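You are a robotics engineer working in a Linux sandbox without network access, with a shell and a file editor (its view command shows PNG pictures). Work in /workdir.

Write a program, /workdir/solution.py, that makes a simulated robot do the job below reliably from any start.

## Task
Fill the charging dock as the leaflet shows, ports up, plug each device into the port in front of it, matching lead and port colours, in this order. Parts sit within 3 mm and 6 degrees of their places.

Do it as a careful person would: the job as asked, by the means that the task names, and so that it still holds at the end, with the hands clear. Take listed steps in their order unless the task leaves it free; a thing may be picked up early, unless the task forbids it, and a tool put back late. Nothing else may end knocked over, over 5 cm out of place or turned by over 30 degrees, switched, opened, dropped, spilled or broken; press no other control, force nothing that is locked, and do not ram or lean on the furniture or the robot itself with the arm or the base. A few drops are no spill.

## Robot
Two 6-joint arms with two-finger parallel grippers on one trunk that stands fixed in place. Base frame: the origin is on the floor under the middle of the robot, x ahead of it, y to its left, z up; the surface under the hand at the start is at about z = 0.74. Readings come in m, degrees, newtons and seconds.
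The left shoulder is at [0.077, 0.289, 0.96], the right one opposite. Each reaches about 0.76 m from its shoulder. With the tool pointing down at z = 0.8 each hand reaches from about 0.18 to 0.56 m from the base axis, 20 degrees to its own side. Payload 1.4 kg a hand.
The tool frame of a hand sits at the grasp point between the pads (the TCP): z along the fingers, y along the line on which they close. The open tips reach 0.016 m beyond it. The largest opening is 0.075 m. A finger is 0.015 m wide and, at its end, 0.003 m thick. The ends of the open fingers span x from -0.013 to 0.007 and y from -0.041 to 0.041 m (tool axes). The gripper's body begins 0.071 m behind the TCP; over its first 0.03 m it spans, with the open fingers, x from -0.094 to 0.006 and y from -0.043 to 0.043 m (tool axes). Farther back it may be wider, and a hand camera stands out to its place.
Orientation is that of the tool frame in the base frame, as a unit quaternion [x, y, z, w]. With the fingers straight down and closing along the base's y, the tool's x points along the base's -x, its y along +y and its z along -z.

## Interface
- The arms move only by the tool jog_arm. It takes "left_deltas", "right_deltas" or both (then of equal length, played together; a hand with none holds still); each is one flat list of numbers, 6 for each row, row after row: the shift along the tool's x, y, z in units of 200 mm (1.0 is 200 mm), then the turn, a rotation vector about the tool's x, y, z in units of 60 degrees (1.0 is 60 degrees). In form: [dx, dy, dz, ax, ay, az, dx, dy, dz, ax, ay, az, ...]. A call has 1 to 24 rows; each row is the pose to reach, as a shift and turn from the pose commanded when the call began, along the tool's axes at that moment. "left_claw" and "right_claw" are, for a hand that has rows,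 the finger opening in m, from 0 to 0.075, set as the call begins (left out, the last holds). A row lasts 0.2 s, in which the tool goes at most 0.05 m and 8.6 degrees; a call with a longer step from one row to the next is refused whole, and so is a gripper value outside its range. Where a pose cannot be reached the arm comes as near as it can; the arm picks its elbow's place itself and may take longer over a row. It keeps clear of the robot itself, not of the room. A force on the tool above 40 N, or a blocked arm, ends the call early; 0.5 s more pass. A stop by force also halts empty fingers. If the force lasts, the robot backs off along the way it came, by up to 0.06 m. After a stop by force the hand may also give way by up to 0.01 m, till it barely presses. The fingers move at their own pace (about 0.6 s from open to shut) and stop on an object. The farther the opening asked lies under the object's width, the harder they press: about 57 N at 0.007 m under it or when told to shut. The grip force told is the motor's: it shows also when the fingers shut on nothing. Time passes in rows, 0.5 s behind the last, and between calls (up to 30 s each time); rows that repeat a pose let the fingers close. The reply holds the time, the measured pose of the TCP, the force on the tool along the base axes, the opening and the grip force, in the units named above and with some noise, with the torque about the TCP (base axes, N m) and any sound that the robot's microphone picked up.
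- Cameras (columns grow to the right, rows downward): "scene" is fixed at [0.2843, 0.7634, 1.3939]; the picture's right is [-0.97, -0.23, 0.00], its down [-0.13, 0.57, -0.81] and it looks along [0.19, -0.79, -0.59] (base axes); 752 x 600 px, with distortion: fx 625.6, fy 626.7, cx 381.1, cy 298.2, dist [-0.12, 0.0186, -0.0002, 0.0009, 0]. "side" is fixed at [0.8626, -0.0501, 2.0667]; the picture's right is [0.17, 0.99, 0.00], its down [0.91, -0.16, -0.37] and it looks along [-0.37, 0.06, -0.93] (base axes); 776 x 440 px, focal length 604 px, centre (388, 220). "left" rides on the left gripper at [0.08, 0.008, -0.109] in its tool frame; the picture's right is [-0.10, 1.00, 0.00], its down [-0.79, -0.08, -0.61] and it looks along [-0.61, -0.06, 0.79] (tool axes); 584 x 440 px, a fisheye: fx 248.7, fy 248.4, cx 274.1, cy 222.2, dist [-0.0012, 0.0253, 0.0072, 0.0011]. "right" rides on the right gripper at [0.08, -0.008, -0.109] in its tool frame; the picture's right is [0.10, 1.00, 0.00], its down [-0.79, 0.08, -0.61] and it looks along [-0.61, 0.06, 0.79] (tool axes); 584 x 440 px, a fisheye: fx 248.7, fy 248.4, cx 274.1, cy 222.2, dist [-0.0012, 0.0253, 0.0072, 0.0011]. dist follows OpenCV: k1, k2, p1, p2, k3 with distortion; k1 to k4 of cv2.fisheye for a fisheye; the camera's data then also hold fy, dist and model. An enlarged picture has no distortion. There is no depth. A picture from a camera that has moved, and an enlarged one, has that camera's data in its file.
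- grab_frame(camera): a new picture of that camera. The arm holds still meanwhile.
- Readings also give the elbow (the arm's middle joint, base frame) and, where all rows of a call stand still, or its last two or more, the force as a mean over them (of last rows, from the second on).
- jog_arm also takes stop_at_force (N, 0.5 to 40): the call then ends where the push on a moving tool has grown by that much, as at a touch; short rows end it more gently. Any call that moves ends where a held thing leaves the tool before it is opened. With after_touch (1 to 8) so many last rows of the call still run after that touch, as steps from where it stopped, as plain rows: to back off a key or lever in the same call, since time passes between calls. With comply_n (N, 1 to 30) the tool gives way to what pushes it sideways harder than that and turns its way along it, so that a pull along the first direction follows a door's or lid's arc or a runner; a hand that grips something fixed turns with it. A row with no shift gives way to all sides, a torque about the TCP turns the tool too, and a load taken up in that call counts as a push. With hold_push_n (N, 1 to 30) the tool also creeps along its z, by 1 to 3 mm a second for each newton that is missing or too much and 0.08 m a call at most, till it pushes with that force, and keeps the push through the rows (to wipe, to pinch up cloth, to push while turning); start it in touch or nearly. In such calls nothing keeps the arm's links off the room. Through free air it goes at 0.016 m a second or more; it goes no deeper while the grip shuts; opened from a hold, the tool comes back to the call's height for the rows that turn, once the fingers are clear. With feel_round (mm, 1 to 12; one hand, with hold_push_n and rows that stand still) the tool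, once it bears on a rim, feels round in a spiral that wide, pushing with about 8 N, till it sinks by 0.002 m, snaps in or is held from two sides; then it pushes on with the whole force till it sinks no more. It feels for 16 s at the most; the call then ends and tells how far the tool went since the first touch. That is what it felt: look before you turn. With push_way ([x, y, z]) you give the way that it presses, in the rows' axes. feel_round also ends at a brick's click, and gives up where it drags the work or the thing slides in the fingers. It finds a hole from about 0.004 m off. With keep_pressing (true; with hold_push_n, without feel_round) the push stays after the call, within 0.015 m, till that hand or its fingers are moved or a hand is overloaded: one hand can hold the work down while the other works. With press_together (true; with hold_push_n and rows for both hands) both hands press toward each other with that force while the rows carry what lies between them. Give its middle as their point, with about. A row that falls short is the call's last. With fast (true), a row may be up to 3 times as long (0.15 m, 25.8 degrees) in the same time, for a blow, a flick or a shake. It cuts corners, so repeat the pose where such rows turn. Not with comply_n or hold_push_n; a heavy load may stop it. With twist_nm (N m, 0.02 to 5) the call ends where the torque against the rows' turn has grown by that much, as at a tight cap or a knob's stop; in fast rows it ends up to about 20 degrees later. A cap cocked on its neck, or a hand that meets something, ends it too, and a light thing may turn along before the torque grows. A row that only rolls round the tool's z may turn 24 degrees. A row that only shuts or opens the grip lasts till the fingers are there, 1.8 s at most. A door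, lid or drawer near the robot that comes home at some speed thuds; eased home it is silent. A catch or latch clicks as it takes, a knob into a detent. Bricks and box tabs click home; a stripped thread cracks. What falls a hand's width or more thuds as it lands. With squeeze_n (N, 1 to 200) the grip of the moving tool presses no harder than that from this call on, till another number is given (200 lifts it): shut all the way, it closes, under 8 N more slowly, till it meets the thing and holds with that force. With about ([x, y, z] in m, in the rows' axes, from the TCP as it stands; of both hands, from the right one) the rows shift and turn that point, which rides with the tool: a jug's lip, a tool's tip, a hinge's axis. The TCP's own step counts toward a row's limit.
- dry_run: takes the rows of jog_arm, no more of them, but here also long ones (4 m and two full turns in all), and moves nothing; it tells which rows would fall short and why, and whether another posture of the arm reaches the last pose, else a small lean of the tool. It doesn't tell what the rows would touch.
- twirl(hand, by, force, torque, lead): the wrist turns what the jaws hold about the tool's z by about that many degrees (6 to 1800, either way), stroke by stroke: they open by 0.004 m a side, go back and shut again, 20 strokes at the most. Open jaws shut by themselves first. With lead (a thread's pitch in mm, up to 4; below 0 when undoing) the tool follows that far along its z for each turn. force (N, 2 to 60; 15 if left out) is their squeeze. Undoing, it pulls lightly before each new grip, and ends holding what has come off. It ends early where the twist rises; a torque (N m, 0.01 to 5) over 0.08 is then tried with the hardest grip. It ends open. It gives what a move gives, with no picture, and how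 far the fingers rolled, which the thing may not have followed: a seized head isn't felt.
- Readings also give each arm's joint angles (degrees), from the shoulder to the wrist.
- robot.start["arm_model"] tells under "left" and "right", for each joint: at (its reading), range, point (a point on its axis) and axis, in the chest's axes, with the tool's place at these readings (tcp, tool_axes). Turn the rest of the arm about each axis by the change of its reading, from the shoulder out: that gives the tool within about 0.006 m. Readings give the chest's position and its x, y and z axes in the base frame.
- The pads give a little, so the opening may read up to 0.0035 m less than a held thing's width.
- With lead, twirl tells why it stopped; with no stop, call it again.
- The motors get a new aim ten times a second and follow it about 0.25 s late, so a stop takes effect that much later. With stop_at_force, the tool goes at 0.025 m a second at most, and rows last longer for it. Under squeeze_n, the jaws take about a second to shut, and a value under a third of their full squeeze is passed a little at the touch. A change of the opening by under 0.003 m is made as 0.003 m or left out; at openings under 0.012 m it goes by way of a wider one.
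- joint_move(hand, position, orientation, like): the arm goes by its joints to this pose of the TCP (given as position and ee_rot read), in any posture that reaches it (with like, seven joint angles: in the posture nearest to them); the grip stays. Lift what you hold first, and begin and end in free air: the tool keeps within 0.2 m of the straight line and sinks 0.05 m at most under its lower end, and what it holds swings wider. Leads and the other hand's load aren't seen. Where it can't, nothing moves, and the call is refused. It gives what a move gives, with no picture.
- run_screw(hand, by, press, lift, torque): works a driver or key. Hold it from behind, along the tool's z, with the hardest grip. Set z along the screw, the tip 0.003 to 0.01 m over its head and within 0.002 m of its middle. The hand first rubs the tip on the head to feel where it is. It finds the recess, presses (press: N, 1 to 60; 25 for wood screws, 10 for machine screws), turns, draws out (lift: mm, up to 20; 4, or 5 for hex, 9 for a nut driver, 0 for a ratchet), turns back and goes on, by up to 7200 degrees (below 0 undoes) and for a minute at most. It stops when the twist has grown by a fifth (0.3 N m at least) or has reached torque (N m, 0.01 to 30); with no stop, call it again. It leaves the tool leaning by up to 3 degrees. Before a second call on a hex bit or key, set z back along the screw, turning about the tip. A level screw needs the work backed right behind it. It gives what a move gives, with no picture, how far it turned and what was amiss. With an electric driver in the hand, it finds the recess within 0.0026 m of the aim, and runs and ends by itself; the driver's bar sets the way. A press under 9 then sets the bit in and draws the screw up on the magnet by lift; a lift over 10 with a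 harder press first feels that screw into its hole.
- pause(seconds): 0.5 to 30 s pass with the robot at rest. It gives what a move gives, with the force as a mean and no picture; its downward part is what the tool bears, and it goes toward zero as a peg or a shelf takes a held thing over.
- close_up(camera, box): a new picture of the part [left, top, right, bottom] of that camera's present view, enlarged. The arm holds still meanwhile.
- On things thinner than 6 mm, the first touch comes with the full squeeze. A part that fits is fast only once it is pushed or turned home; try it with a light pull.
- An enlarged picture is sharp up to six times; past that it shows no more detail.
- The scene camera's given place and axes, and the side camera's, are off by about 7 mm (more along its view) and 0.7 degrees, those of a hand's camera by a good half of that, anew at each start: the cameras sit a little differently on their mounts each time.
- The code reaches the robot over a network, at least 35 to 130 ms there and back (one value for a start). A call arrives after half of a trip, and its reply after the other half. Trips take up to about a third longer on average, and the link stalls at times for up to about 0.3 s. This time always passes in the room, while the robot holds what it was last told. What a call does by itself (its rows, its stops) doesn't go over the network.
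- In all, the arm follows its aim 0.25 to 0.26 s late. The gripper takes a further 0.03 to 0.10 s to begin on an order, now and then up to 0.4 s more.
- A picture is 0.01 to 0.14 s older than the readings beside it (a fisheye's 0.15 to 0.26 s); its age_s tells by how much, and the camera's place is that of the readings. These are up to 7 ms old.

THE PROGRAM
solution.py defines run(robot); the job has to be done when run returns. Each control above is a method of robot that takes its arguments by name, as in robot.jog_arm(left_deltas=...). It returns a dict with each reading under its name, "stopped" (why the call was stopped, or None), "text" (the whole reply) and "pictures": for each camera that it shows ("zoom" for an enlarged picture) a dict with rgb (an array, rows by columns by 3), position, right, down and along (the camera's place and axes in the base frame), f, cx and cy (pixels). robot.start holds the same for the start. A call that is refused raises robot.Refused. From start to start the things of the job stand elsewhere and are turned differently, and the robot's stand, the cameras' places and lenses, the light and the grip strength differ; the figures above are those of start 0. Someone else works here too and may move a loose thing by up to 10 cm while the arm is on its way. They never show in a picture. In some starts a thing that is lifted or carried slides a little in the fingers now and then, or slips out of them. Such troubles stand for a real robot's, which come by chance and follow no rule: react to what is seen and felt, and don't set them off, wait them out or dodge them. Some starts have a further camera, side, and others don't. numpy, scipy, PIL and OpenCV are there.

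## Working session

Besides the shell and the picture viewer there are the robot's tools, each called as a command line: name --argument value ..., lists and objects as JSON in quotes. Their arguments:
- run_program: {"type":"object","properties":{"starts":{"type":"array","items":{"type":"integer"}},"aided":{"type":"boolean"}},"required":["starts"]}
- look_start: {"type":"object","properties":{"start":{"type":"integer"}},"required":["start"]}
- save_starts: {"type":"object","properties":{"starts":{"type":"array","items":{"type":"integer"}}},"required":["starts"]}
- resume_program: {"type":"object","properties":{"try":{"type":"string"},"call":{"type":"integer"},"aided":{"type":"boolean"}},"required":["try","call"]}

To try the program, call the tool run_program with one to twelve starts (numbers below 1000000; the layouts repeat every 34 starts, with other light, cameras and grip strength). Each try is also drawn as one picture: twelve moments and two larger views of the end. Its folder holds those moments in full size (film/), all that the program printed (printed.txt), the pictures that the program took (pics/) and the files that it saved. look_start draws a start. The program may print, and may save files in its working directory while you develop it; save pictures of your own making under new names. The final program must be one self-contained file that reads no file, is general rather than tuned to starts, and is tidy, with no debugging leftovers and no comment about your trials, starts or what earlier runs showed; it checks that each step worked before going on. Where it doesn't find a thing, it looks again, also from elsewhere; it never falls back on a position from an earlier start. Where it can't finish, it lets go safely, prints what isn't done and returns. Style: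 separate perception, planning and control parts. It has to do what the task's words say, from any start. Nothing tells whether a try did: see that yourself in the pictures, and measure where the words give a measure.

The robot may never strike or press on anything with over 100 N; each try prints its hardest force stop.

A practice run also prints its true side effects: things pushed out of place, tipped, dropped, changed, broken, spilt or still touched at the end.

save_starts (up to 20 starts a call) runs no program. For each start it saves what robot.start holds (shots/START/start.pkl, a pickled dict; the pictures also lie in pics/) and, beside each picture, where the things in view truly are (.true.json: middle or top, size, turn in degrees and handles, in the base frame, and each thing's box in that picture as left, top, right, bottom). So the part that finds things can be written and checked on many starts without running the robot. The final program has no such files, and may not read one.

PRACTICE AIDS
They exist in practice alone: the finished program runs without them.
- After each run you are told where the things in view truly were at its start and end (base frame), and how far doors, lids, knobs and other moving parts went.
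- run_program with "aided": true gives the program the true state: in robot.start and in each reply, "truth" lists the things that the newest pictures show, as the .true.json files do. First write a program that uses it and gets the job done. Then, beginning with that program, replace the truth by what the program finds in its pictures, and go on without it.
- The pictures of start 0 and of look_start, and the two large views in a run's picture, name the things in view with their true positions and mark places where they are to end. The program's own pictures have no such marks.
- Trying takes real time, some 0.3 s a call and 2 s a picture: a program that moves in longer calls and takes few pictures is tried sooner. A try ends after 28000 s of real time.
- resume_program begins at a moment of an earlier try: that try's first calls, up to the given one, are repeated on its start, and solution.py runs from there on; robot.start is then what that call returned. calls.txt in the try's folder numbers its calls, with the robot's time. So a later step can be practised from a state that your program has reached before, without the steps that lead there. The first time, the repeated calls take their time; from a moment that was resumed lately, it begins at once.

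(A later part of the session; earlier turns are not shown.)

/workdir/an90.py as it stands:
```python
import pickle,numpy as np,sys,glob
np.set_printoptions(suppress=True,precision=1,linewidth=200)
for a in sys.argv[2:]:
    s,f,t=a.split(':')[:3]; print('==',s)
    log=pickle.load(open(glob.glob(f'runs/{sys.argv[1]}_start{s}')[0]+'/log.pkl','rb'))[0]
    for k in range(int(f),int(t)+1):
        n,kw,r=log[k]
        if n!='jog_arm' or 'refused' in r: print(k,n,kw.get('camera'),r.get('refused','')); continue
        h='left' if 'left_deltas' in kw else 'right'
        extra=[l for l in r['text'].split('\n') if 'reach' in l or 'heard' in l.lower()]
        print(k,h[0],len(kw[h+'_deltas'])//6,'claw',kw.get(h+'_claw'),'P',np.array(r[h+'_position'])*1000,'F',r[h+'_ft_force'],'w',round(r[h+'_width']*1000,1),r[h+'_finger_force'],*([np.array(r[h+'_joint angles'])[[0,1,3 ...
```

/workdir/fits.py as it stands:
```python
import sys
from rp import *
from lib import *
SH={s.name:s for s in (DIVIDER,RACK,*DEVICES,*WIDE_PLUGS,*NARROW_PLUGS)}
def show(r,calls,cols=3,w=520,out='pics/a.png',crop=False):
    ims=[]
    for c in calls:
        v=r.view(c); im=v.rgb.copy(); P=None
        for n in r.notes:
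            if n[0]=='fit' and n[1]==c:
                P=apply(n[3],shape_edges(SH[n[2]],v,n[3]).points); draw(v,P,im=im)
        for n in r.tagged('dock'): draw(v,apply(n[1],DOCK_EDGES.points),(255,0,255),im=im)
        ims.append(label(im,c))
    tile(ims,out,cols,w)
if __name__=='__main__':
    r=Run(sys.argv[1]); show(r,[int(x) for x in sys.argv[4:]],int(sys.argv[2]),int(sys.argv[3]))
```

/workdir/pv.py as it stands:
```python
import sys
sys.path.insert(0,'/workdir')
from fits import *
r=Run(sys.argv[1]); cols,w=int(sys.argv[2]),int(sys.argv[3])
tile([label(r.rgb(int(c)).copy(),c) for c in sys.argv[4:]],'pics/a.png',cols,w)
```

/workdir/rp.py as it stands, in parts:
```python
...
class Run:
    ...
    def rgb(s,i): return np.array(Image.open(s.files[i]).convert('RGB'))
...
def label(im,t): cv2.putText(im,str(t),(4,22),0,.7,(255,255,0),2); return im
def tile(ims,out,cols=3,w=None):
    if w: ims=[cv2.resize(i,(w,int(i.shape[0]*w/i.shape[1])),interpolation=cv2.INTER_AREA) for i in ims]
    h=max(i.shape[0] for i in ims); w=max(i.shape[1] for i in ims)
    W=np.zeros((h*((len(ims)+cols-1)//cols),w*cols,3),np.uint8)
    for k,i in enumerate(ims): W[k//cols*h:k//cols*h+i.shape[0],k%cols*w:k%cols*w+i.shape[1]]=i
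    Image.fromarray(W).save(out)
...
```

View /workdir/pics/a.png

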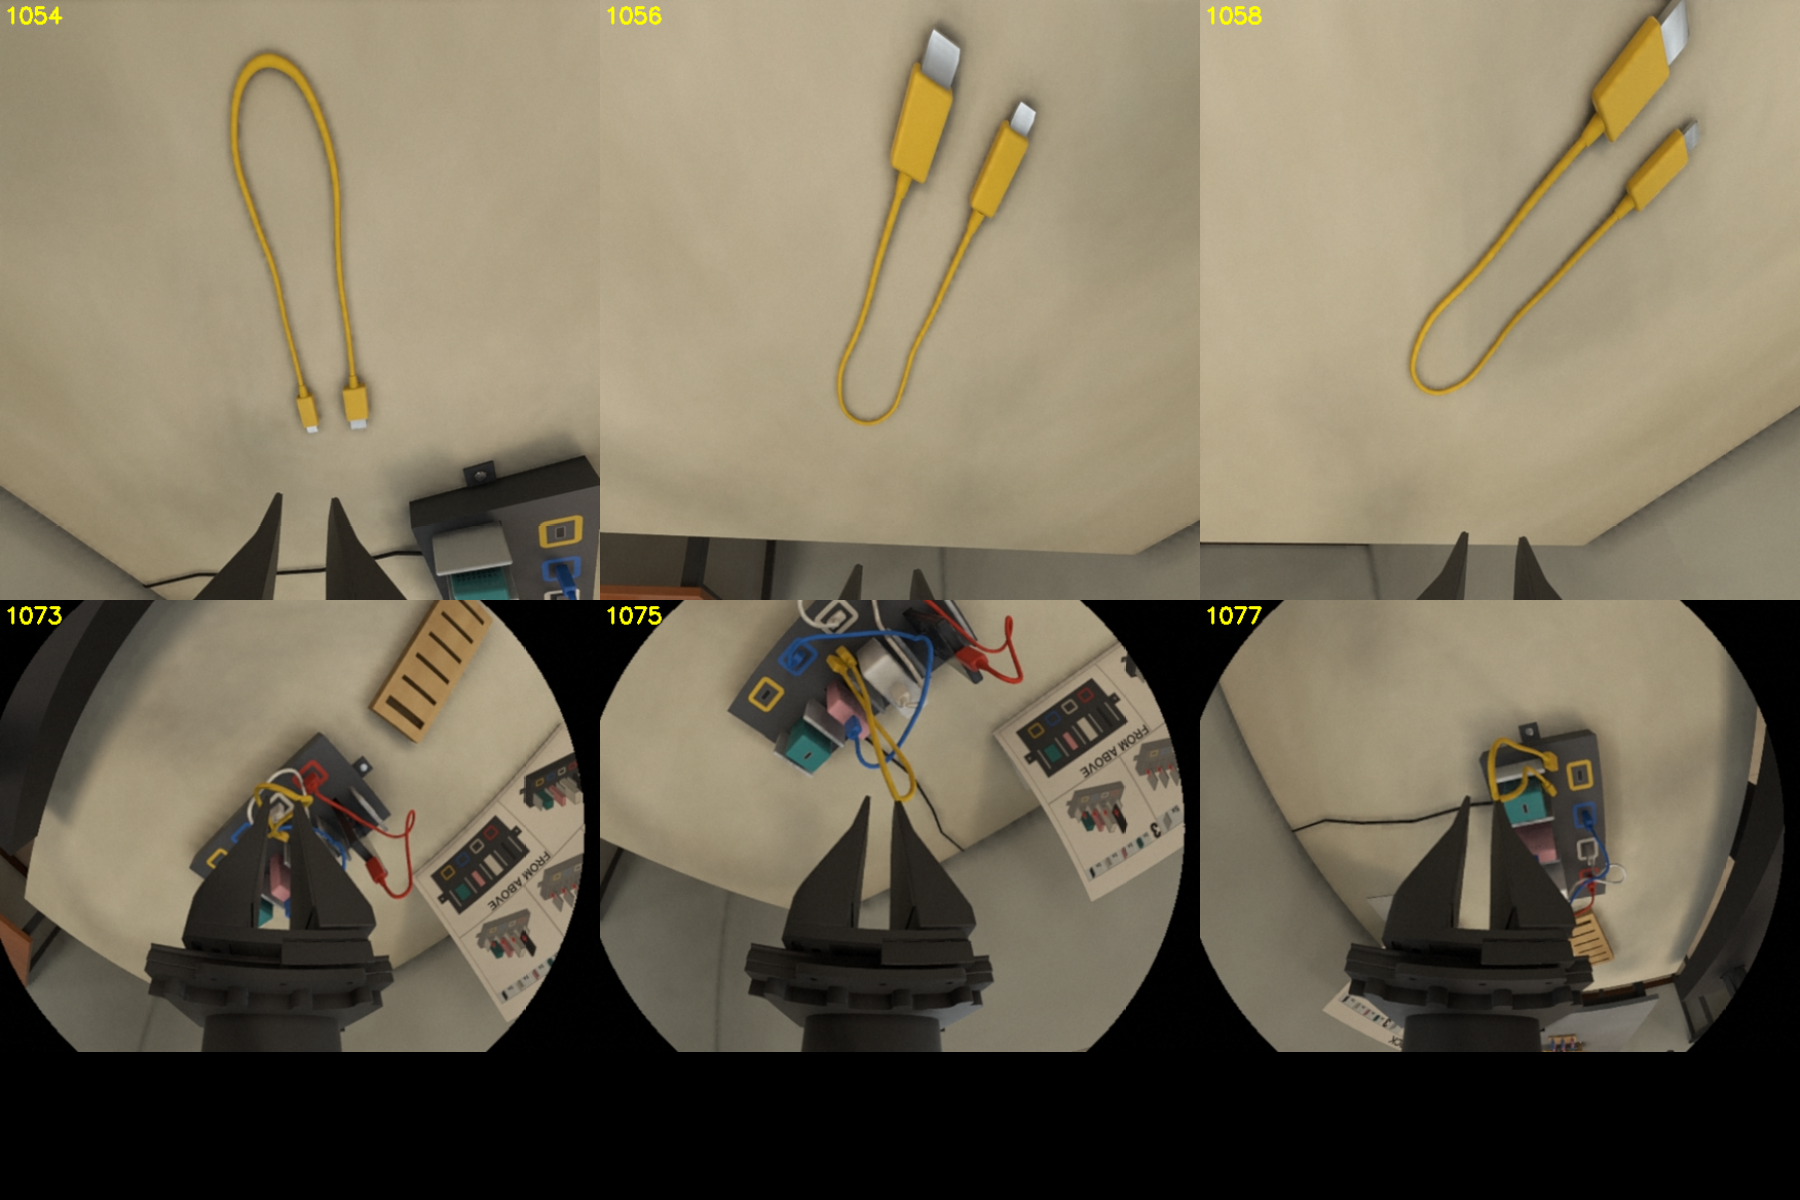

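```bash
cd /workdir; cat > o.sh <<'E'
#!/bin/bash
# o.sh RUN from to [exclude]
awk -F'[][]' -v a=$2 -v b=$3 '$2>=a && $2<=b' runs/$1/out.txt | grep -vE "anchor|socket |home |lean |touch |brush |cord |side |align |${4:-XXXX}" | cut -c1-140
E
chmod +x o.sh; ./o.sh 049_start95 1100 1560 "spot|gauge|pinched"
```

```text
[1101]   down [-1.9  -0.31  1.48 -0.17  0.39 -0.07] [-3.2 -1.8  0.3] True
[1120]   plug wide yellow plug 1.59 [ 652.32 -255.28  747.19] [-0.06 -0.99  0.11] 0.99
[1120]   plug narrow yellow plug 1.5 [ 684.61 -257.03  747.46] [ 0. -1.  0.] -0.5
[1126] TUG 28 [ 659.23 -438.05  755.73] [-15. -40.   0.] 0.181382349207175
[1140] SETBACK the right arm was stopped: stopped in row 1 (right hand): the held thing left the tool; the commanded pose is now the measure
[1162]   plug wide yellow plug 1.63 [ 654.49 -257.84  744.5 ] [-0.11 -0.99  0.  ] -1.0
[1185]   plug narrow yellow plug 1.58 [ 687.5  -262.71  743.75] [-0.07 -1.    0.  ] -1.0
[1191] TUG 28 [ 656.84 -440.87  755.73] [-15. -40.   0.] 0.1836447483481356
[1206]   laid 2.4 9.2
[1218]   plug narrow yellow plug 1.68 [ 267.9  -264.98  743.75] [0.84 0.55 0.  ] -1.0
[1218]   plug wide yellow plug 1.61 [ 276.38 -283.36  748.1 ] [0.86 0.51 0.  ] -0.87
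[1224] TUG 19 [ 395.42 -165.51  756.42] [ 15. -30.   0.] 0.2009020748421066
[1237]   laid 2.7 12.0
[1249]   plug wide yellow plug 1.72 [ 275.64 -253.03  744.5 ] [0.77 0.63 0.  ] -1.0
[1249]   plug narrow yellow plug 1.61 [ 299.33 -256.29  746.47] [0.84 0.54 0.  ] 0.87
[1249] PICK wide yellow plug 17.0 right [39.25  0.    0.  ] 0.007
[1252]   measure wide yellow plug 0.86 148 1.0 [ 0.09 -0.6  -0.5   2.19  0.   -0.9 ]
[1256]   gripped 16.0 16.8 [-1.2 -0.5 11.8]
[1258]   examine 16.0 [0.68] [ 0.31 -0.11 -0.35 -0.14  0.48 -0.06]
[1258] PUT 10.0 False [350.02 -49.53 930.  ]
[1258] PASS right [-0.33  0.54  0.77] [12.09 -0.   33.21] [-0.8  0.  -0.6]
[1262]   offered 0.82 109 [-0.53  0.05 -0.19 -0.19  0.53 -0.22]
[1265]   offered 0.74 99 [-0.52 -0.04  0.26  0.02 -0.06 -0.01]
[1267]   taken 16.0 16.8 [0.5 0.4 0.5]
[1270]   examine 16.0 [0.99] [ 0.51  0.22  0.16  0.47 -0.17  0.06]
[1270] PUT 0.6 True [ 456.61 -155.07  767.3 ]
[1273]   WATCH 25 16 [-0.27 -0.83  0.48] -0.44
[1285]   TRY 0 True 0.0 False
[1286]   WATCH 41 19 [ 0.08 -0.8   0.6 ] -0.3
[1303]   TRY 1 True 0.0 False
[1304]   WATCH 49 25 [-0.16 -0.89  0.43] -0.23
[1319]   TRY 2 True 1.0 False
[1320]   dip [-0.39 -0.35  7.71 -0.21  0.45  0.05] [0.  0.5 2.3]
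[1321]   press 5 0 [-0.11 -0.5   3.32 -0.06  0.55  0.1 ] [ 3.6 -9.2  7.9] set()
[1322]   press 10 0 [ 0.51 -3.03 -3.84 -0.56  0.03  0.12] [-0.9  4.3  9. ] {'snap'}
[1325]   down [-2.42 -1.81  0.53 -0.31  0.97  0.6 ] [ 1.6 -6.8  1.5] True
[1357]   plug narrow yellow plug 1.23 [ 429.57 -162.65  746.45] [-0.01 -1.    0.  ] -0.0
[1363] TUG 4 [ 440.57 -229.24  755.5 ] [-30.   0.   0.] 0.0773418095071929
[1380] SETBACK the right arm was stopped: stopped in row 6 (right hand): the arm was blocked; the commanded pose is now the measured one
[1383]   seated speaker 0.95 0.94 [ 0.1   0.02 -1.41 -0.04  0.01 -0.03]
[1395]   plug narrow yellow plug 1.43 [ 313.91 -144.25  746.45] [ 0.45 -0.89  0.  ] -0.0
[1395] PICK narrow yellow plug 11.1 right [-63.11  37.    -0.  ] 0.016
[1399]   measure narrow yellow plug 0.7 103 1.0 [ 0.22  1.34  1.54  0.7  -0.28  6.35]
[1404]   gripped 7.1000000000000005 7.5 [ 1.6 -0.7  2.5]
[1406]   examine 7.1 [0.72] [-0.02  0.4  -1.63 -0.26 -0.21  0.12]
[1406] PUT 0.6 True [ 526.59 -153.53  827.5 ]
[1408]   WATCH 291 283 [-0.85  0.33  0.42] -0.59
[1423]   TRY 0 True 0.95 False
[1424]   dip [-0.61 -1.63  5.85 -0.24  0.03 -0.25] [-3.9 -0.2  0.8]
[1425]   press 5 0 [-0.28 -2.44  3.76 -0.49 -0.15 -0.43] [-0.7 -1.8  7.8] {'pop'}
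[1426]   press 10 0 [ 0.26 -0.77 -1.26 -0.35 -0.44 -0.28] [ 0.3 -1.1 12. ] {'pop'}
[1427]   press 10 3.5 [ 0.47  0.02 -3.02  0.19 -0.33 -0.42] [ 3.7 -2.  13.3] {'pop', 'snap'}
[1430]   down [-0.33 -2.16  0.14 -0.32 -0.19 -0.13] [-4.9  0.1 -1. ] True
[1435]   seated wide red plug 0.78 0.42 [-0.09  0.11  0.72  0.63  0.   -0.84]
[1437]   seated wide red plug 0.86 1.0 [-0.12 -0.34  0.2  -0.21  0.07 -0.39]
[1440]   seated narrow red plug 0.36 0.52 [-0.31 -0.19  0.02  0.33 -0.23  0.1 ]
[1442]   seated narrow red plug 0.37 0.36 [-0.11 -0.95 -0.57  0.01  0.24  0.1 ]
[1444]   seated narrow red plug 0.14 0.5 [-0.02  0.14 -0.24 -0.25  0.16  0.05]
[1448]   seated narrow red plug 0.24 0.39 [ 0.17  0.2   0.69 -0.3   0.33 -0.17]
[1450]   seated narrow red plug 0.6 1.0 [ 0.52  0.15  1.17 -0.07 -0.61 -0.4 ]
[1452]   seated narrow red plug 0.21 0.12 [-0.27 -0.53 -1.03  0.48 -0.21  0.08]
[1452] GONE narrow red plug
[1454]   seated wide white plug 0.91 0.98 [-0.07 -0.24  0.58  0.34  0.18 -1.23]
[1456]   seated narrow white plug 0.8 0.84 [-0.34  0.02  0.91 -0.01  1.17  0.38]
[1458]   seated wide blue plug 0.95 1.0 [-0.11  0.14  1.33  0.76  0.74  0.14]
[1460]   seated narrow blue plug 0.86 1.0 [-0.46 -0.03  0.52 -0.8   1.82  1.08]
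[1462]   seated wide yellow plug 0.5 0.0 [ 1.64  1.28  0.53 -2.6   0.22  0.11]
[1464]   seated wide yellow plug 0.46 0.25 [ 0.09 -0.39  1.17  0.08  0.02  0.03]
[1466]   seated wide yellow plug 0.38 0.23 [0.17 0.05 0.78 0.01 0.1  0.08]
[1471]   seated wide yellow plug 0.33 0.31 [ 0.37 -0.48  1.61  0.13  0.12 -0.06]
[1473]   seated wide yellow plug 0.3 0.19 [ 0.17  0.26  0.63 -0.19  0.01 -0.13]
[1475]   seated wide yellow plug 0.31 0.19 [-1.18 -0.07  1.04  0.03 -0.52  0.25]
[1475] GONE wide yellow plug
[1477]   seated narrow yellow plug 0.79 1.0 [-0.31 -0.12  0.4  -0.17  0.7  -0.69]
[1490]   plug wide yellow plug 1.44 [ 480.5  -177.92  778.83] [0.46 0.08 0.88] -0.42
[1490] PICK wide yellow plug 16.2 right [  9.91 -62.03  -0.  ] 0.016
[1493]   measure wide yellow plug 0.75 118 0.95 [-0.54  0.68 -2.02 -1.07  1.67 -6.8 ]
[1497]   gripped 18.0 16.8 [-0.8  1.1  1.4]
[1499]   examine 18.0 [0.29 0.72] [  0.56   0.75  -0.35   4.23   1.39 -58.24]
[1499] PUT 33.0 False [350.02 -49.53 930.  ]
[1499] PASS right [-0.31  0.22  0.93] [13.32  0.   37.4 ] [-0.93  0.   -0.37]
[1505]   offered 0.6 77 [ 2.3  -1.43 -0.14  0.43  0.5   2.51]
[1507]   offered 0.73 91 [ 0.25 -0.28 -0.08 -0.07  0.07  0.97]
[1510]   taken 15.6 16.8 [4.  3.2 0.4]
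[1513]   examine 15.6 [0.63] [-1.72  0.08  0.54 -0.49  1.78 -0.07]
[1513] PUT 19.0 False [350.02 -49.53 930.  ]
[1513] PASS left [ 0.54  0.8  -0.27] [0.   3.38 1.45] [ 0.   -0.42  0.91]
[1520]   offered 0.82 155 [-1.32  0.32 -0.61  2.15 -1.79 -0.74]
[1523]   offered 0.85 159 [-0.01  0.88 -0.51 -0.09 -0.06  0.39]
[1525]   taken 8.200000000000001 9.000000000000002 [-0.3 -0.2  0.1]
[1528]   examine 8.2 [0.61] [ 0.01 -1.17  0.24 -2.53 -0.18  0.21]
[1528] PUT 10.5 False [350.02 -49.53 930.  ]
[1528] PASS right [ 0.54  0.8  -0.27] [11.29 -0.   35.61] [-0.8  0.  -0.6]
[1533]   offered 0.83 91 [ 0.55  0.45  0.32 -0.55 -0.17 -2.58]
[1536]   offered 0.72 81 [-0.64  0.71  0.06  0.32 -0.18  0.01]
[1538]   taken 16.0 16.8 [0.8 1.3 0.5]
[1541]   examine 16.0 [0.85] [ 0.48  0.13 -0.38  0.11 -0.42 -0.13]
[1541] PUT 0.5 True [ 456.61 -155.07  767.3 ]
[1544]   WATCH 37 24 [-0.02 -0.88  0.47] -0.51
[1556]   TRY 0 True 1.0 False
[1557]   dip [0.49 0.16 8.99 0.18 0.05 0.01] [ 0.4 -2.1  2.5]
[1558]   press 5 0 [ 0.68 -0.66  3.51 -0.23  0.11 -0.05] [-3.   7.7  8. ] set()
[1559]   press 10 0 [ 1.13 -2.68 -2.68 -0.38  0.11  0.17] [-1.4  2.4 10.1] {'snap'}
```

```bash
cd /workdir; ./o.sh 049_start95 1325 1382 | cut -c1-100;  python3 an90.py 049 95:1325:1382 | grep -v "^[0-9]* [rl] " | tr '\n' ';'; python3 an90.py 049 95:1370:1380 | cut -c1-150; python3 pv.py 049_start95 4 470 1274 1318 1329 1331 1333 1355 1357 1361 1383 1421 1437 1450
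```

```text
[1325]   down [-2.42 -1.81  0.53 -0.31  0.97  0.6 ] [ 1.6 -6.8  1.5] True
[1335]   spot yellow [ 454.86 -235.57  744.  ]
[1339]   spot yellow [ 428.61 -216.82  744.  ]
[1343]   spot yellow [ 462.36 -160.57  819.  ]
[1348]   spot yellow [ 417.36 -149.32  755.25]
[1352]   spot yellow [ 462.36 -186.82  796.5 ]
[1357]   plug narrow yellow plug 1.23 [ 429.57 -162.65  746.45] [-0.01 -1.    0.  ] -0.0
[1363] TUG 4 [ 440.57 -229.24  755.5 ] [-30.   0.   0.] 0.0773418095071929
[1372]   pinched 3.4 1.3
[1373]   pinched 3.1 13.3
[1374]   pinched 3.1 13.0
[1380] SETBACK the right arm was stopped: stopped in row 6 (right hand): the arm was blocked; the co
== 95;1331 close_up right ;1333 close_up right ;1335 close_up right ;1337 close_up right ;1339 close_up right ;1341 close_up right ;1343 close_up right ;1345 close_up right ;1348 close_up right ;1350 close_up right ;1352 close_up right ;1354 close_up right ;1357 close_up right ;1359 close_up right ;1361 close_up right ;1363 close_up right ;== 95
1370 r 3 claw None P [ 415.  -257.7  755.9] F [1.1, -0.3, 3.8] w 12.9 0.1 
1371 r 3 claw None P [ 415.  -257.9  755.4] F [-2.8, -0.3, 8.5] w 12.9 0.1 
1372 r 4 claw 0.0017 P [ 415.  -257.9  756.3] F [-2.8, 0.7, 3.6] w 3.4 1.3 stopped in row 2 (right hand): the held thing left the tool; the comma
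1373 r 5 claw None P [ 414.8 -257.3  761.7] F [3.0, -0.1, -1.1] w 3.1 13.3 
1374 r 6 claw None P [ 414.1 -257.4  774.3] F [0.5, -0.6, -1.9] w 3.1 13.0 
1375 r 9 claw None P [ 415.2 -257.3  867.1] F [0.4, 0.3, -1.9] w 3.1 12.2 
1376 r 16 claw None P [ 286.1 -240.6  869.1] F [4.0, 1.4, -0.4] w 3.1 12.3 
1377 r 15 claw None P [ 257.1 -247.9  853.7] F [12.3, 4.8, -2.1] w 3.1 13.4 
1378 r 6 claw None P [ 265.1 -245.9  856.2] F [1.8, 1.4, -0.1] w 3.1 12.1 stopped in row 6 (right hand): the arm was blocked; the commanded pose
1379 r 4 claw 0.013000000000000001 P [ 249.6 -254.   858.5] F [0.9, 2.1, -0.7] w 12.9 0.1 
1380 r 4 claw None P [ 250.5 -253.2  893. ] F [0.7, 1.8, 0.3] w 12.9 0.0 Traceback (most recent call last):
  File "/workdir/pv.py", line 5, in <module>
    tile([label(r.rgb(int(c)).copy(),c) for c in sys.argv[4:]],'pics/a.png',cols,w)
                ~~~~~^^^^^^^^
  File "/workdir/rp.py", line 13, in rgb
    def rgb(s,i): return np.array(Image.open(s.files[i]).convert('RGB'))
                                             ~~~~~~~^^^
KeyError: 1274
```

```bash
cd /workdir; cat > pv.py <<'E'
import sys
from fits import *
r=Run(sys.argv[1]); cols,w=int(sys.argv[2]),int(sys.argv[3])
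out=[]
for c in sys.argv[4:]:
    c=min(k for k in r.files if k>=int(c)); im=r.rgb(c); s=min(w/im.shape[1],0.75*w/im.shape[0])
    im=cv2.resize(im,None,fx=s,fy=s,interpolation=cv2.INTER_AREA); pad=np.zeros((int(0.75*w)+1,w,3),np.uint8); pad[:im.shape[0],:im.shape[1]]=im
    out.append(label(pad,c))
tile(out,'pics/a.png',cols)
E
python3 pv.py 049_start95 4 470 1270 1274 1331 1333 1335 1354 1357 1361 1421 1437 1450 1466
```

```text
(no output)
```

View /workdir/pics/a.png

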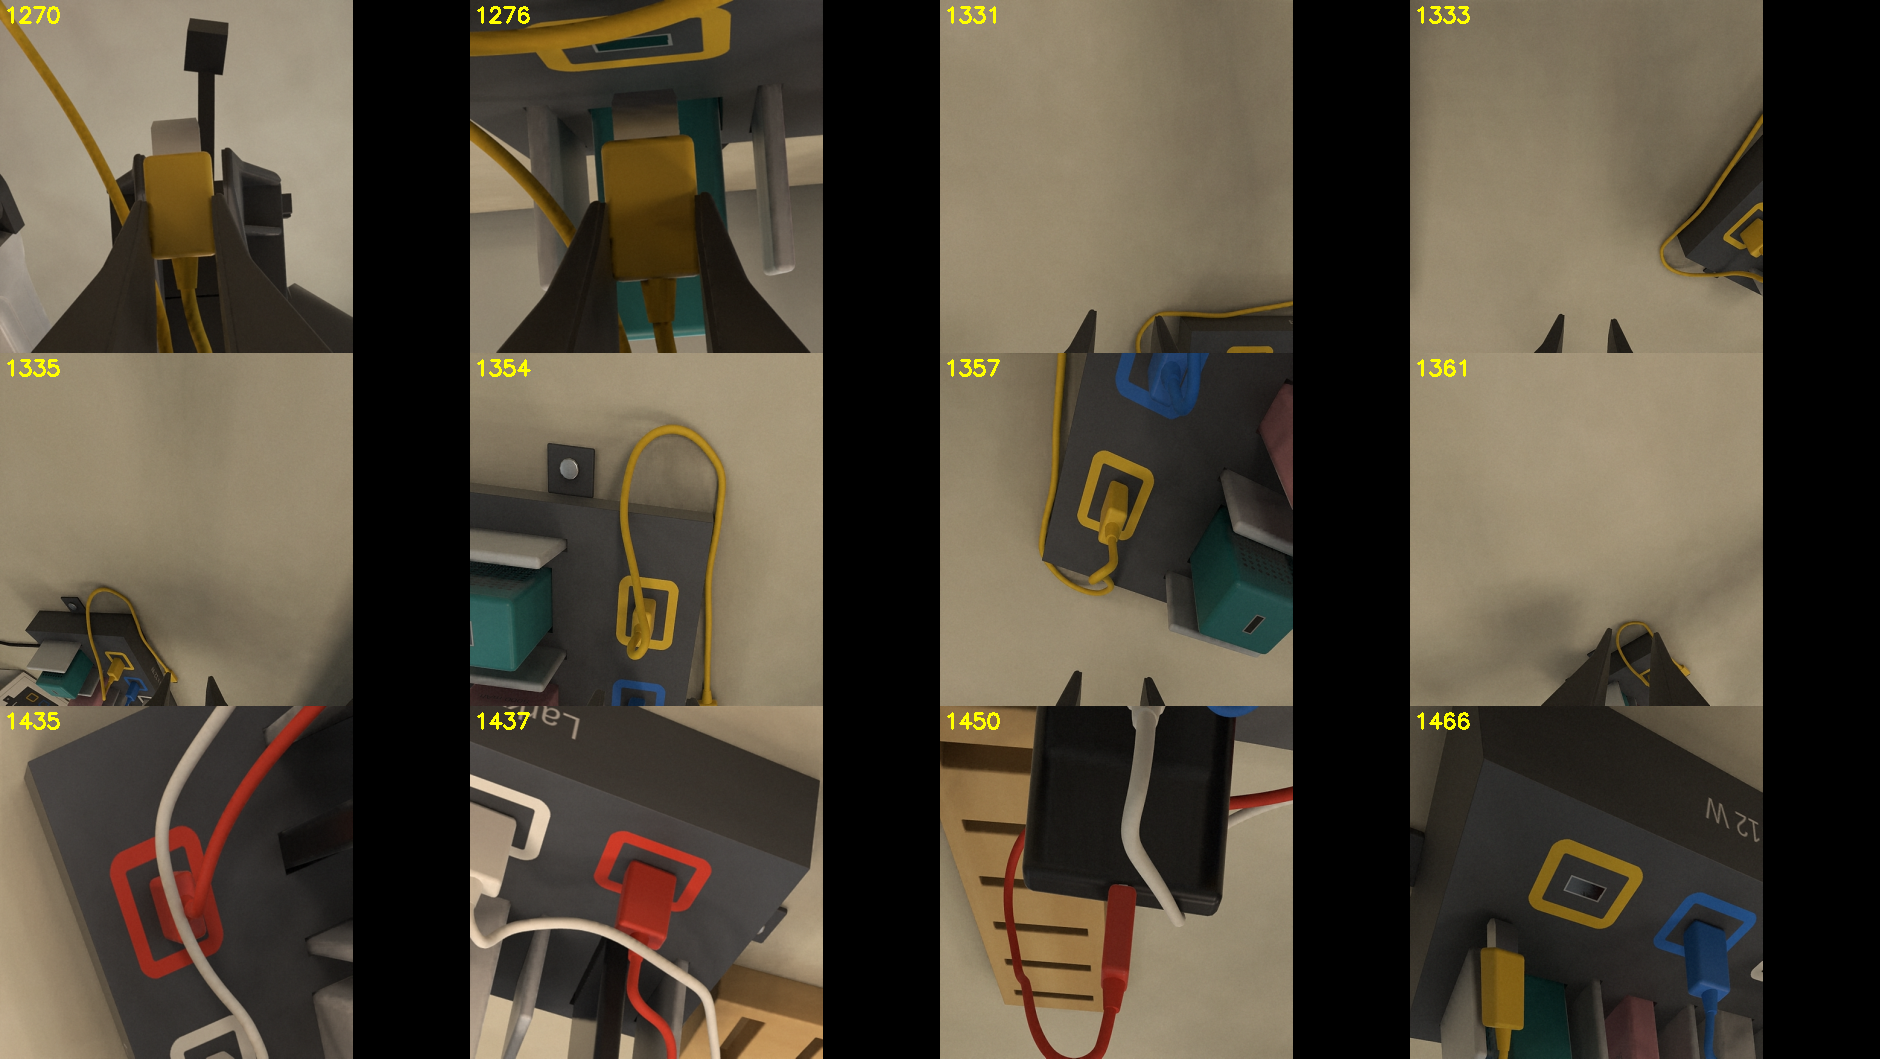

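```bash
cd /workdir; awk -F'[][]' '$2>=1438 && $2<=1452' runs/049_start95/out.txt | cut -c1-120; python3 fits.py 049_start95 3 480 1440 1442 1444 1448 1450 1452; ./o.sh 049_start95 1565 1852 "spot|gauge|pinched|press" | cut -c1-120 | head -70; cat src/36_fit.py
```

```text
[1440]    anchor 0.19 10 [ 2.07  0.55  0.89 -0.01  0.09  0.03]
[1440]   seated narrow red plug 0.36 0.52 [-0.31 -0.19  0.02  0.33 -0.23  0.1 ]
[1442]   seated narrow red plug 0.37 0.36 [-0.11 -0.95 -0.57  0.01  0.24  0.1 ]
[1444]    anchor 0.29 12 [ 3.91  2.62  1.86 -0.02  0.   -0.17]
[1444]   seated narrow red plug 0.14 0.5 [-0.02  0.14 -0.24 -0.25  0.16  0.05]
[1448]    anchor 0.39 16 [-1.29  0.75 -0.32  0.19  0.07  0.02]
[1448]   seated narrow red plug 0.24 0.39 [ 0.17  0.2   0.69 -0.3   0.33 -0.17]
[1450]    anchor 0.86 51 [-1.07  8.47 -0.98 -0.03 -0.12  0.03]
[1450]   seated narrow red plug 0.6 1.0 [ 0.52  0.15  1.17 -0.07 -0.61 -0.4 ]
[1452]   seated narrow red plug 0.21 0.12 [-0.27 -0.53 -1.03  0.48 -0.21  0.08]
[1452] GONE narrow red plug
[1618]   plug narrow red plug 1.02 [517.47  23.83 913.58] [ 0.1  -0.08 -0.99] 0.11
[1618] PICK narrow red plug 20.5 right [ 69.12 -66.92 -18.54] 0.016
[1621]   measure narrow red plug 0.24 35 0.75 [-4.05  5.84  1.86 -1.46  4.51  7.2 ]
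[1623]   measure narrow red plug 0.59 89 0.98 [ 1.6   0.4   0.02  2.94 -5.03 -9.71]
[1623] PICK narrow red plug 13.5 left [-144.43   52.98    2.38] 0.016
[1628]   measure narrow red plug 0.42 64 1.0 [-1.19  0.11  0.02 -1.15  1.97 -1.2 ]
[1630]   measure narrow red plug 0.41 67 1.0 [-0.03 -0.63  0.03 -0.38  2.42 -2.29]
[1632]   measure narrow red plug 0.53 82 1.0 [ -7.09   3.29  -0.77  -1.28   6.58 -12.76]
[1634]   measure narrow red plug 0.53 83 1.0 [ 2.61 -3.9   1.04 -4.65 -4.82 -0.14]
[1637]   measure narrow red plug 0.55 83 0.95 [ 1.69  1.12  0.08 -0.49 -1.69 -0.85]
[1639]   measure narrow red plug 0.41 62 1.0 [-2.2  -4.2   0.4  -1.66  1.06 -3.66]
[1641]   measure narrow red plug 0.43 68 1.0 [-1.2   1.19  0.2  -2.27  1.65 -0.96]
[1641] SETBACK the narrow red plug is not where it was
[1643]   seated phone 0.4 0.92 [ 0.21  0.03  0.04  0.34 -0.5  -0.06]
[1682]   plug narrow red plug 1.01 [521.05  25.94 914.23] [-0.02 -0.16 -0.99] -0.03
[1682] PICK narrow red plug 17.5 left [81.76 34.33 -0.  ] 0.016
[1686]   measure narrow red plug 0.48 82 1.0 [ 0.63  0.45  0.28  1.98  0.25 -2.99]
[1688]   measure narrow red plug 0.29 46 1.0 [ 0.99  0.19  0.11 -0.29 -4.69  1.51]
[1690]   measure narrow red plug 0.51 81 1.0 [ 1.48 -4.09 -1.1   3.85  1.1  -1.44]
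[1692]   measure narrow red plug 0.4 61 1.0 [-2.45 -0.84 -0.45  3.18 -1.45  0.43]
[1696]   measure narrow red plug 0.41 63 0.98 [-0.12 -0.35 -0.06  0.09 -2.11  1.34]
[1698]   measure narrow red plug 0.48 76 1.0 [ 1.17  6.07  1.49  5.01  1.39 -0.8 ]
[1700]   measure narrow red plug 0.44 66 0.98 [-1.04  1.91  0.3   0.34 -5.3   2.4 ]
[1700] SETBACK the narrow red plug is not where it was
[1822] NOTUG 0
[1822] DRAW 6.7
[1826]   measure wide red plug 0.8 75 0.84 [ 0.41  0.18  0.16 -0.17  0.11 -0.71]
[1830]   gripped 16.299999999999997 16.8 [0.  1.5 2.6]
[1831]   pull 10 [-2.12 -1.56  5.67 -0.57  0.47  0.08] [ -0.9   0.  -13.1] {'snap'}
[1832]   pull 17 [-25.7   -7.45  33.69  -2.15   6.54  -2.08] [-3.5 -5.  -1.9] {'pop', 'snap'}
[1834]   examine 16.3 [0.87] [-0.02 -0.17 -0.19 -0.32 -0.02  0.08]
[1835] SETBACK the right arm was stopped: stopped in row 7 (right hand): the force on the tool passed its limit at 43 N 
[1837]   examine 16.3 [0.85] [ 0.06  0.    0.03  0.04 -0.12 -0.08]
[1837] PUT 0.5 True [452.9   12.88 767.3 ]
[1839]   WATCH 39 36 [-0.11  0.89  0.43] -0.55
[1851]   TRY 0 True 1.0 False
[1852]   dip [-0.39 -0.27  7.19 -0.27 -0.03  0.03] [-0.9 -0.6  3.3]
[1852] real 6601 cpu 1070


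# ======================================================================
# Perception: measuring a part whose pose is roughly known
# ======================================================================

FINE_REACHES = (4 * MM, 3 * MM, 2 * MM, 1.2 * MM, 0.8 * MM)
WIDE_REACHES = (11 * MM, 7 * MM, *FINE_REACHES)


def fit_part(views, shape, guess, pivot, prior, others, reaches=FINE_REACHES):
    """Fits a part's edges. `prior` tells how far it may shift and turn along the axes of the `pivot` frame."""
    inside = inverse(pivot) @ guess
    fit = fit_pose(views, lambda view, frame: shape_edges(shape, view, frame @ inside, others).placed(inside),
                   pivot, prior, reaches)
    carry = adjoint(inside)
    return Fit(fit.frame @ inside, carry.T @ fit.information @ carry, fit.support, fit.count)


def best_fit(views, shape, guess, pivot, prior, slack, others, enough, tries=20):
    """Fits a part near its guessed pose. Unless that has `enough` support, climbs on in steps as long as `slack`."""
    best, inside = fit_part(views, shape, guess, pivot, prior, others, FINE_REACHES[1:]), inverse(pivot) @ guess
    to_beat = best.support + 0.1
    for attempt, step in enumerate(np.random.default_rng(0).normal(size=(tries, 6)) * slack):
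        if best.support > (0.86 if attempt else enough):
            break
        start = nudged(best.frame @ inverse(inside), step * (attempt > 0))
        fit = fit_part(views, shape, start @ inside, start, slack, others, WIDE_REACHES[min(attempt, 1):])
        merit = fit.support - 0.008 * np.sum((gap(pivot, fit.frame @ inverse(inside)) / slack) ** 2)
        if merit > to_beat and fit.count > 0.9 * best.count:
            best, to_beat = fit, merit + 0.03
    return best


def port_up(view, shape, frame, others):
    """A device's pose, turned end for end if the view shows that its port is at the other end."""
    ends = frame, frame @ pose(shape.size[2] * Z, turn(X, 180))
    for end, other_end in (ends, ends[::-1]):
        rim = socket_edges(shape)
        points = apply(end, rim.points)
        if unit(view.eye - points[0]) @ end[:3, 2] > 0.4 and view.sees(points, others).all():
            found = match_edges(view, rim, end, 2.5 * MM, faintest=9.0)
            return end if len(found.points) > 0.4 * found.sought else other_end
    return frame


def colour_share(views, shape, frame, others):
    """How much of what the views show of a part's place has the part's colour."""
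    block = shape.body
    points = apply(frame, block.centre + lattice(*[(-0.3, -0.1, 0.1, 0.3)] * 3) * block.size)
    ratios = np.vstack([view.sample(view.project(points[view.sees(points, others)])) / view.table for view in views])
    return float(np.mean(likeness(ratios, block.tint) > 0.08 + likeness(ratios, "table"))) if len(ratios) else 0.0


def anchor(view, edges, others, shift_mm):
    """Moves a view so that edges of known place show where they belong. Tells whether that worked."""
    edges = edges[view.sees(edges.points, others)]
    if len(edges.points) < 25:
        return False
    middle = pose(edges.points.mean(0))
    model = edges.placed(inverse(middle))
    fit = fit_pose([view], lambda *_: model, middle, spreads(shift_mm, 0.15 * shift_mm), (2.2 * shift_mm * MM, *FINE_REACHES))
    print("   anchor", round(fit.support, 2), fit.count, gap(middle, fit.frame) * U)
    if fit.support > 0.5:
        view.frame = middle @ inverse(fit.frame) @ view.frame
    return fit.support > 0.5


def anchor_at_socket(view, mouth, others, shift_mm):
    """Moves a view across its line of sight so that a socket's dark hole shows where it belongs.

    Tells how clearly the hole shows, up to 1; if it doesn't, that is 0 and the view stays.
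    """
    edges = Edges.rectangle((0, 0, 0), SOCKET_HOLE, corner=0.3 * MM, step=0.5 * MM)
    sides = edges.across @ (1, 2, 0)
    edges = edges.placed(mouth)
    seen = view.sees(edges.points, others) & (unit(view.eye - mouth[:3, 3])[2] > 0.12)
    scale = view.focal[0] / (inverse(view.frame) @ mouth)[2, 3]
    steps = np.arange(-2.5, 2.51, 1 / 30) * shift_mm * MM
    shifts = lattice(steps, steps, [0])
    light = np.log(view.image.mean(-1) + 10)
    rim, hole = (view.sample(view.project(edges.points + out * MM * edges.across) + scale * shifts[:, None, :2], light) for out in (0.35, -0.55))
    contrast = np.tanh((rim - hole) / 0.2)
    means = [contrast[:, seen & (sides == side)].mean(1) for side in set(sides[seen]) if np.sum(seen & (sides == side)) > 2]
    if len(means) < 2:
        return 0.0
    merit = (np.mean(means, 0) + np.min(means, 0)) / 2 - 0.02 * (np.linalg.norm(shifts, axis=1) / (shift_mm * MM)) ** 2
    best = (merit > merit.max() - 0.04) & (np.linalg.norm(shifts - shifts[merit.argmax()], axis=1) < 0.6 * MM)
    print("   socket", round(merit.max(), 2), len(means), shifts[best].mean(0)[:2] * 1000)
    if merit.max() < 0.6:
        return 0.0
    view.frame = view.frame @ pose(-shifts[best].mean(0))
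    return merit.max()
```

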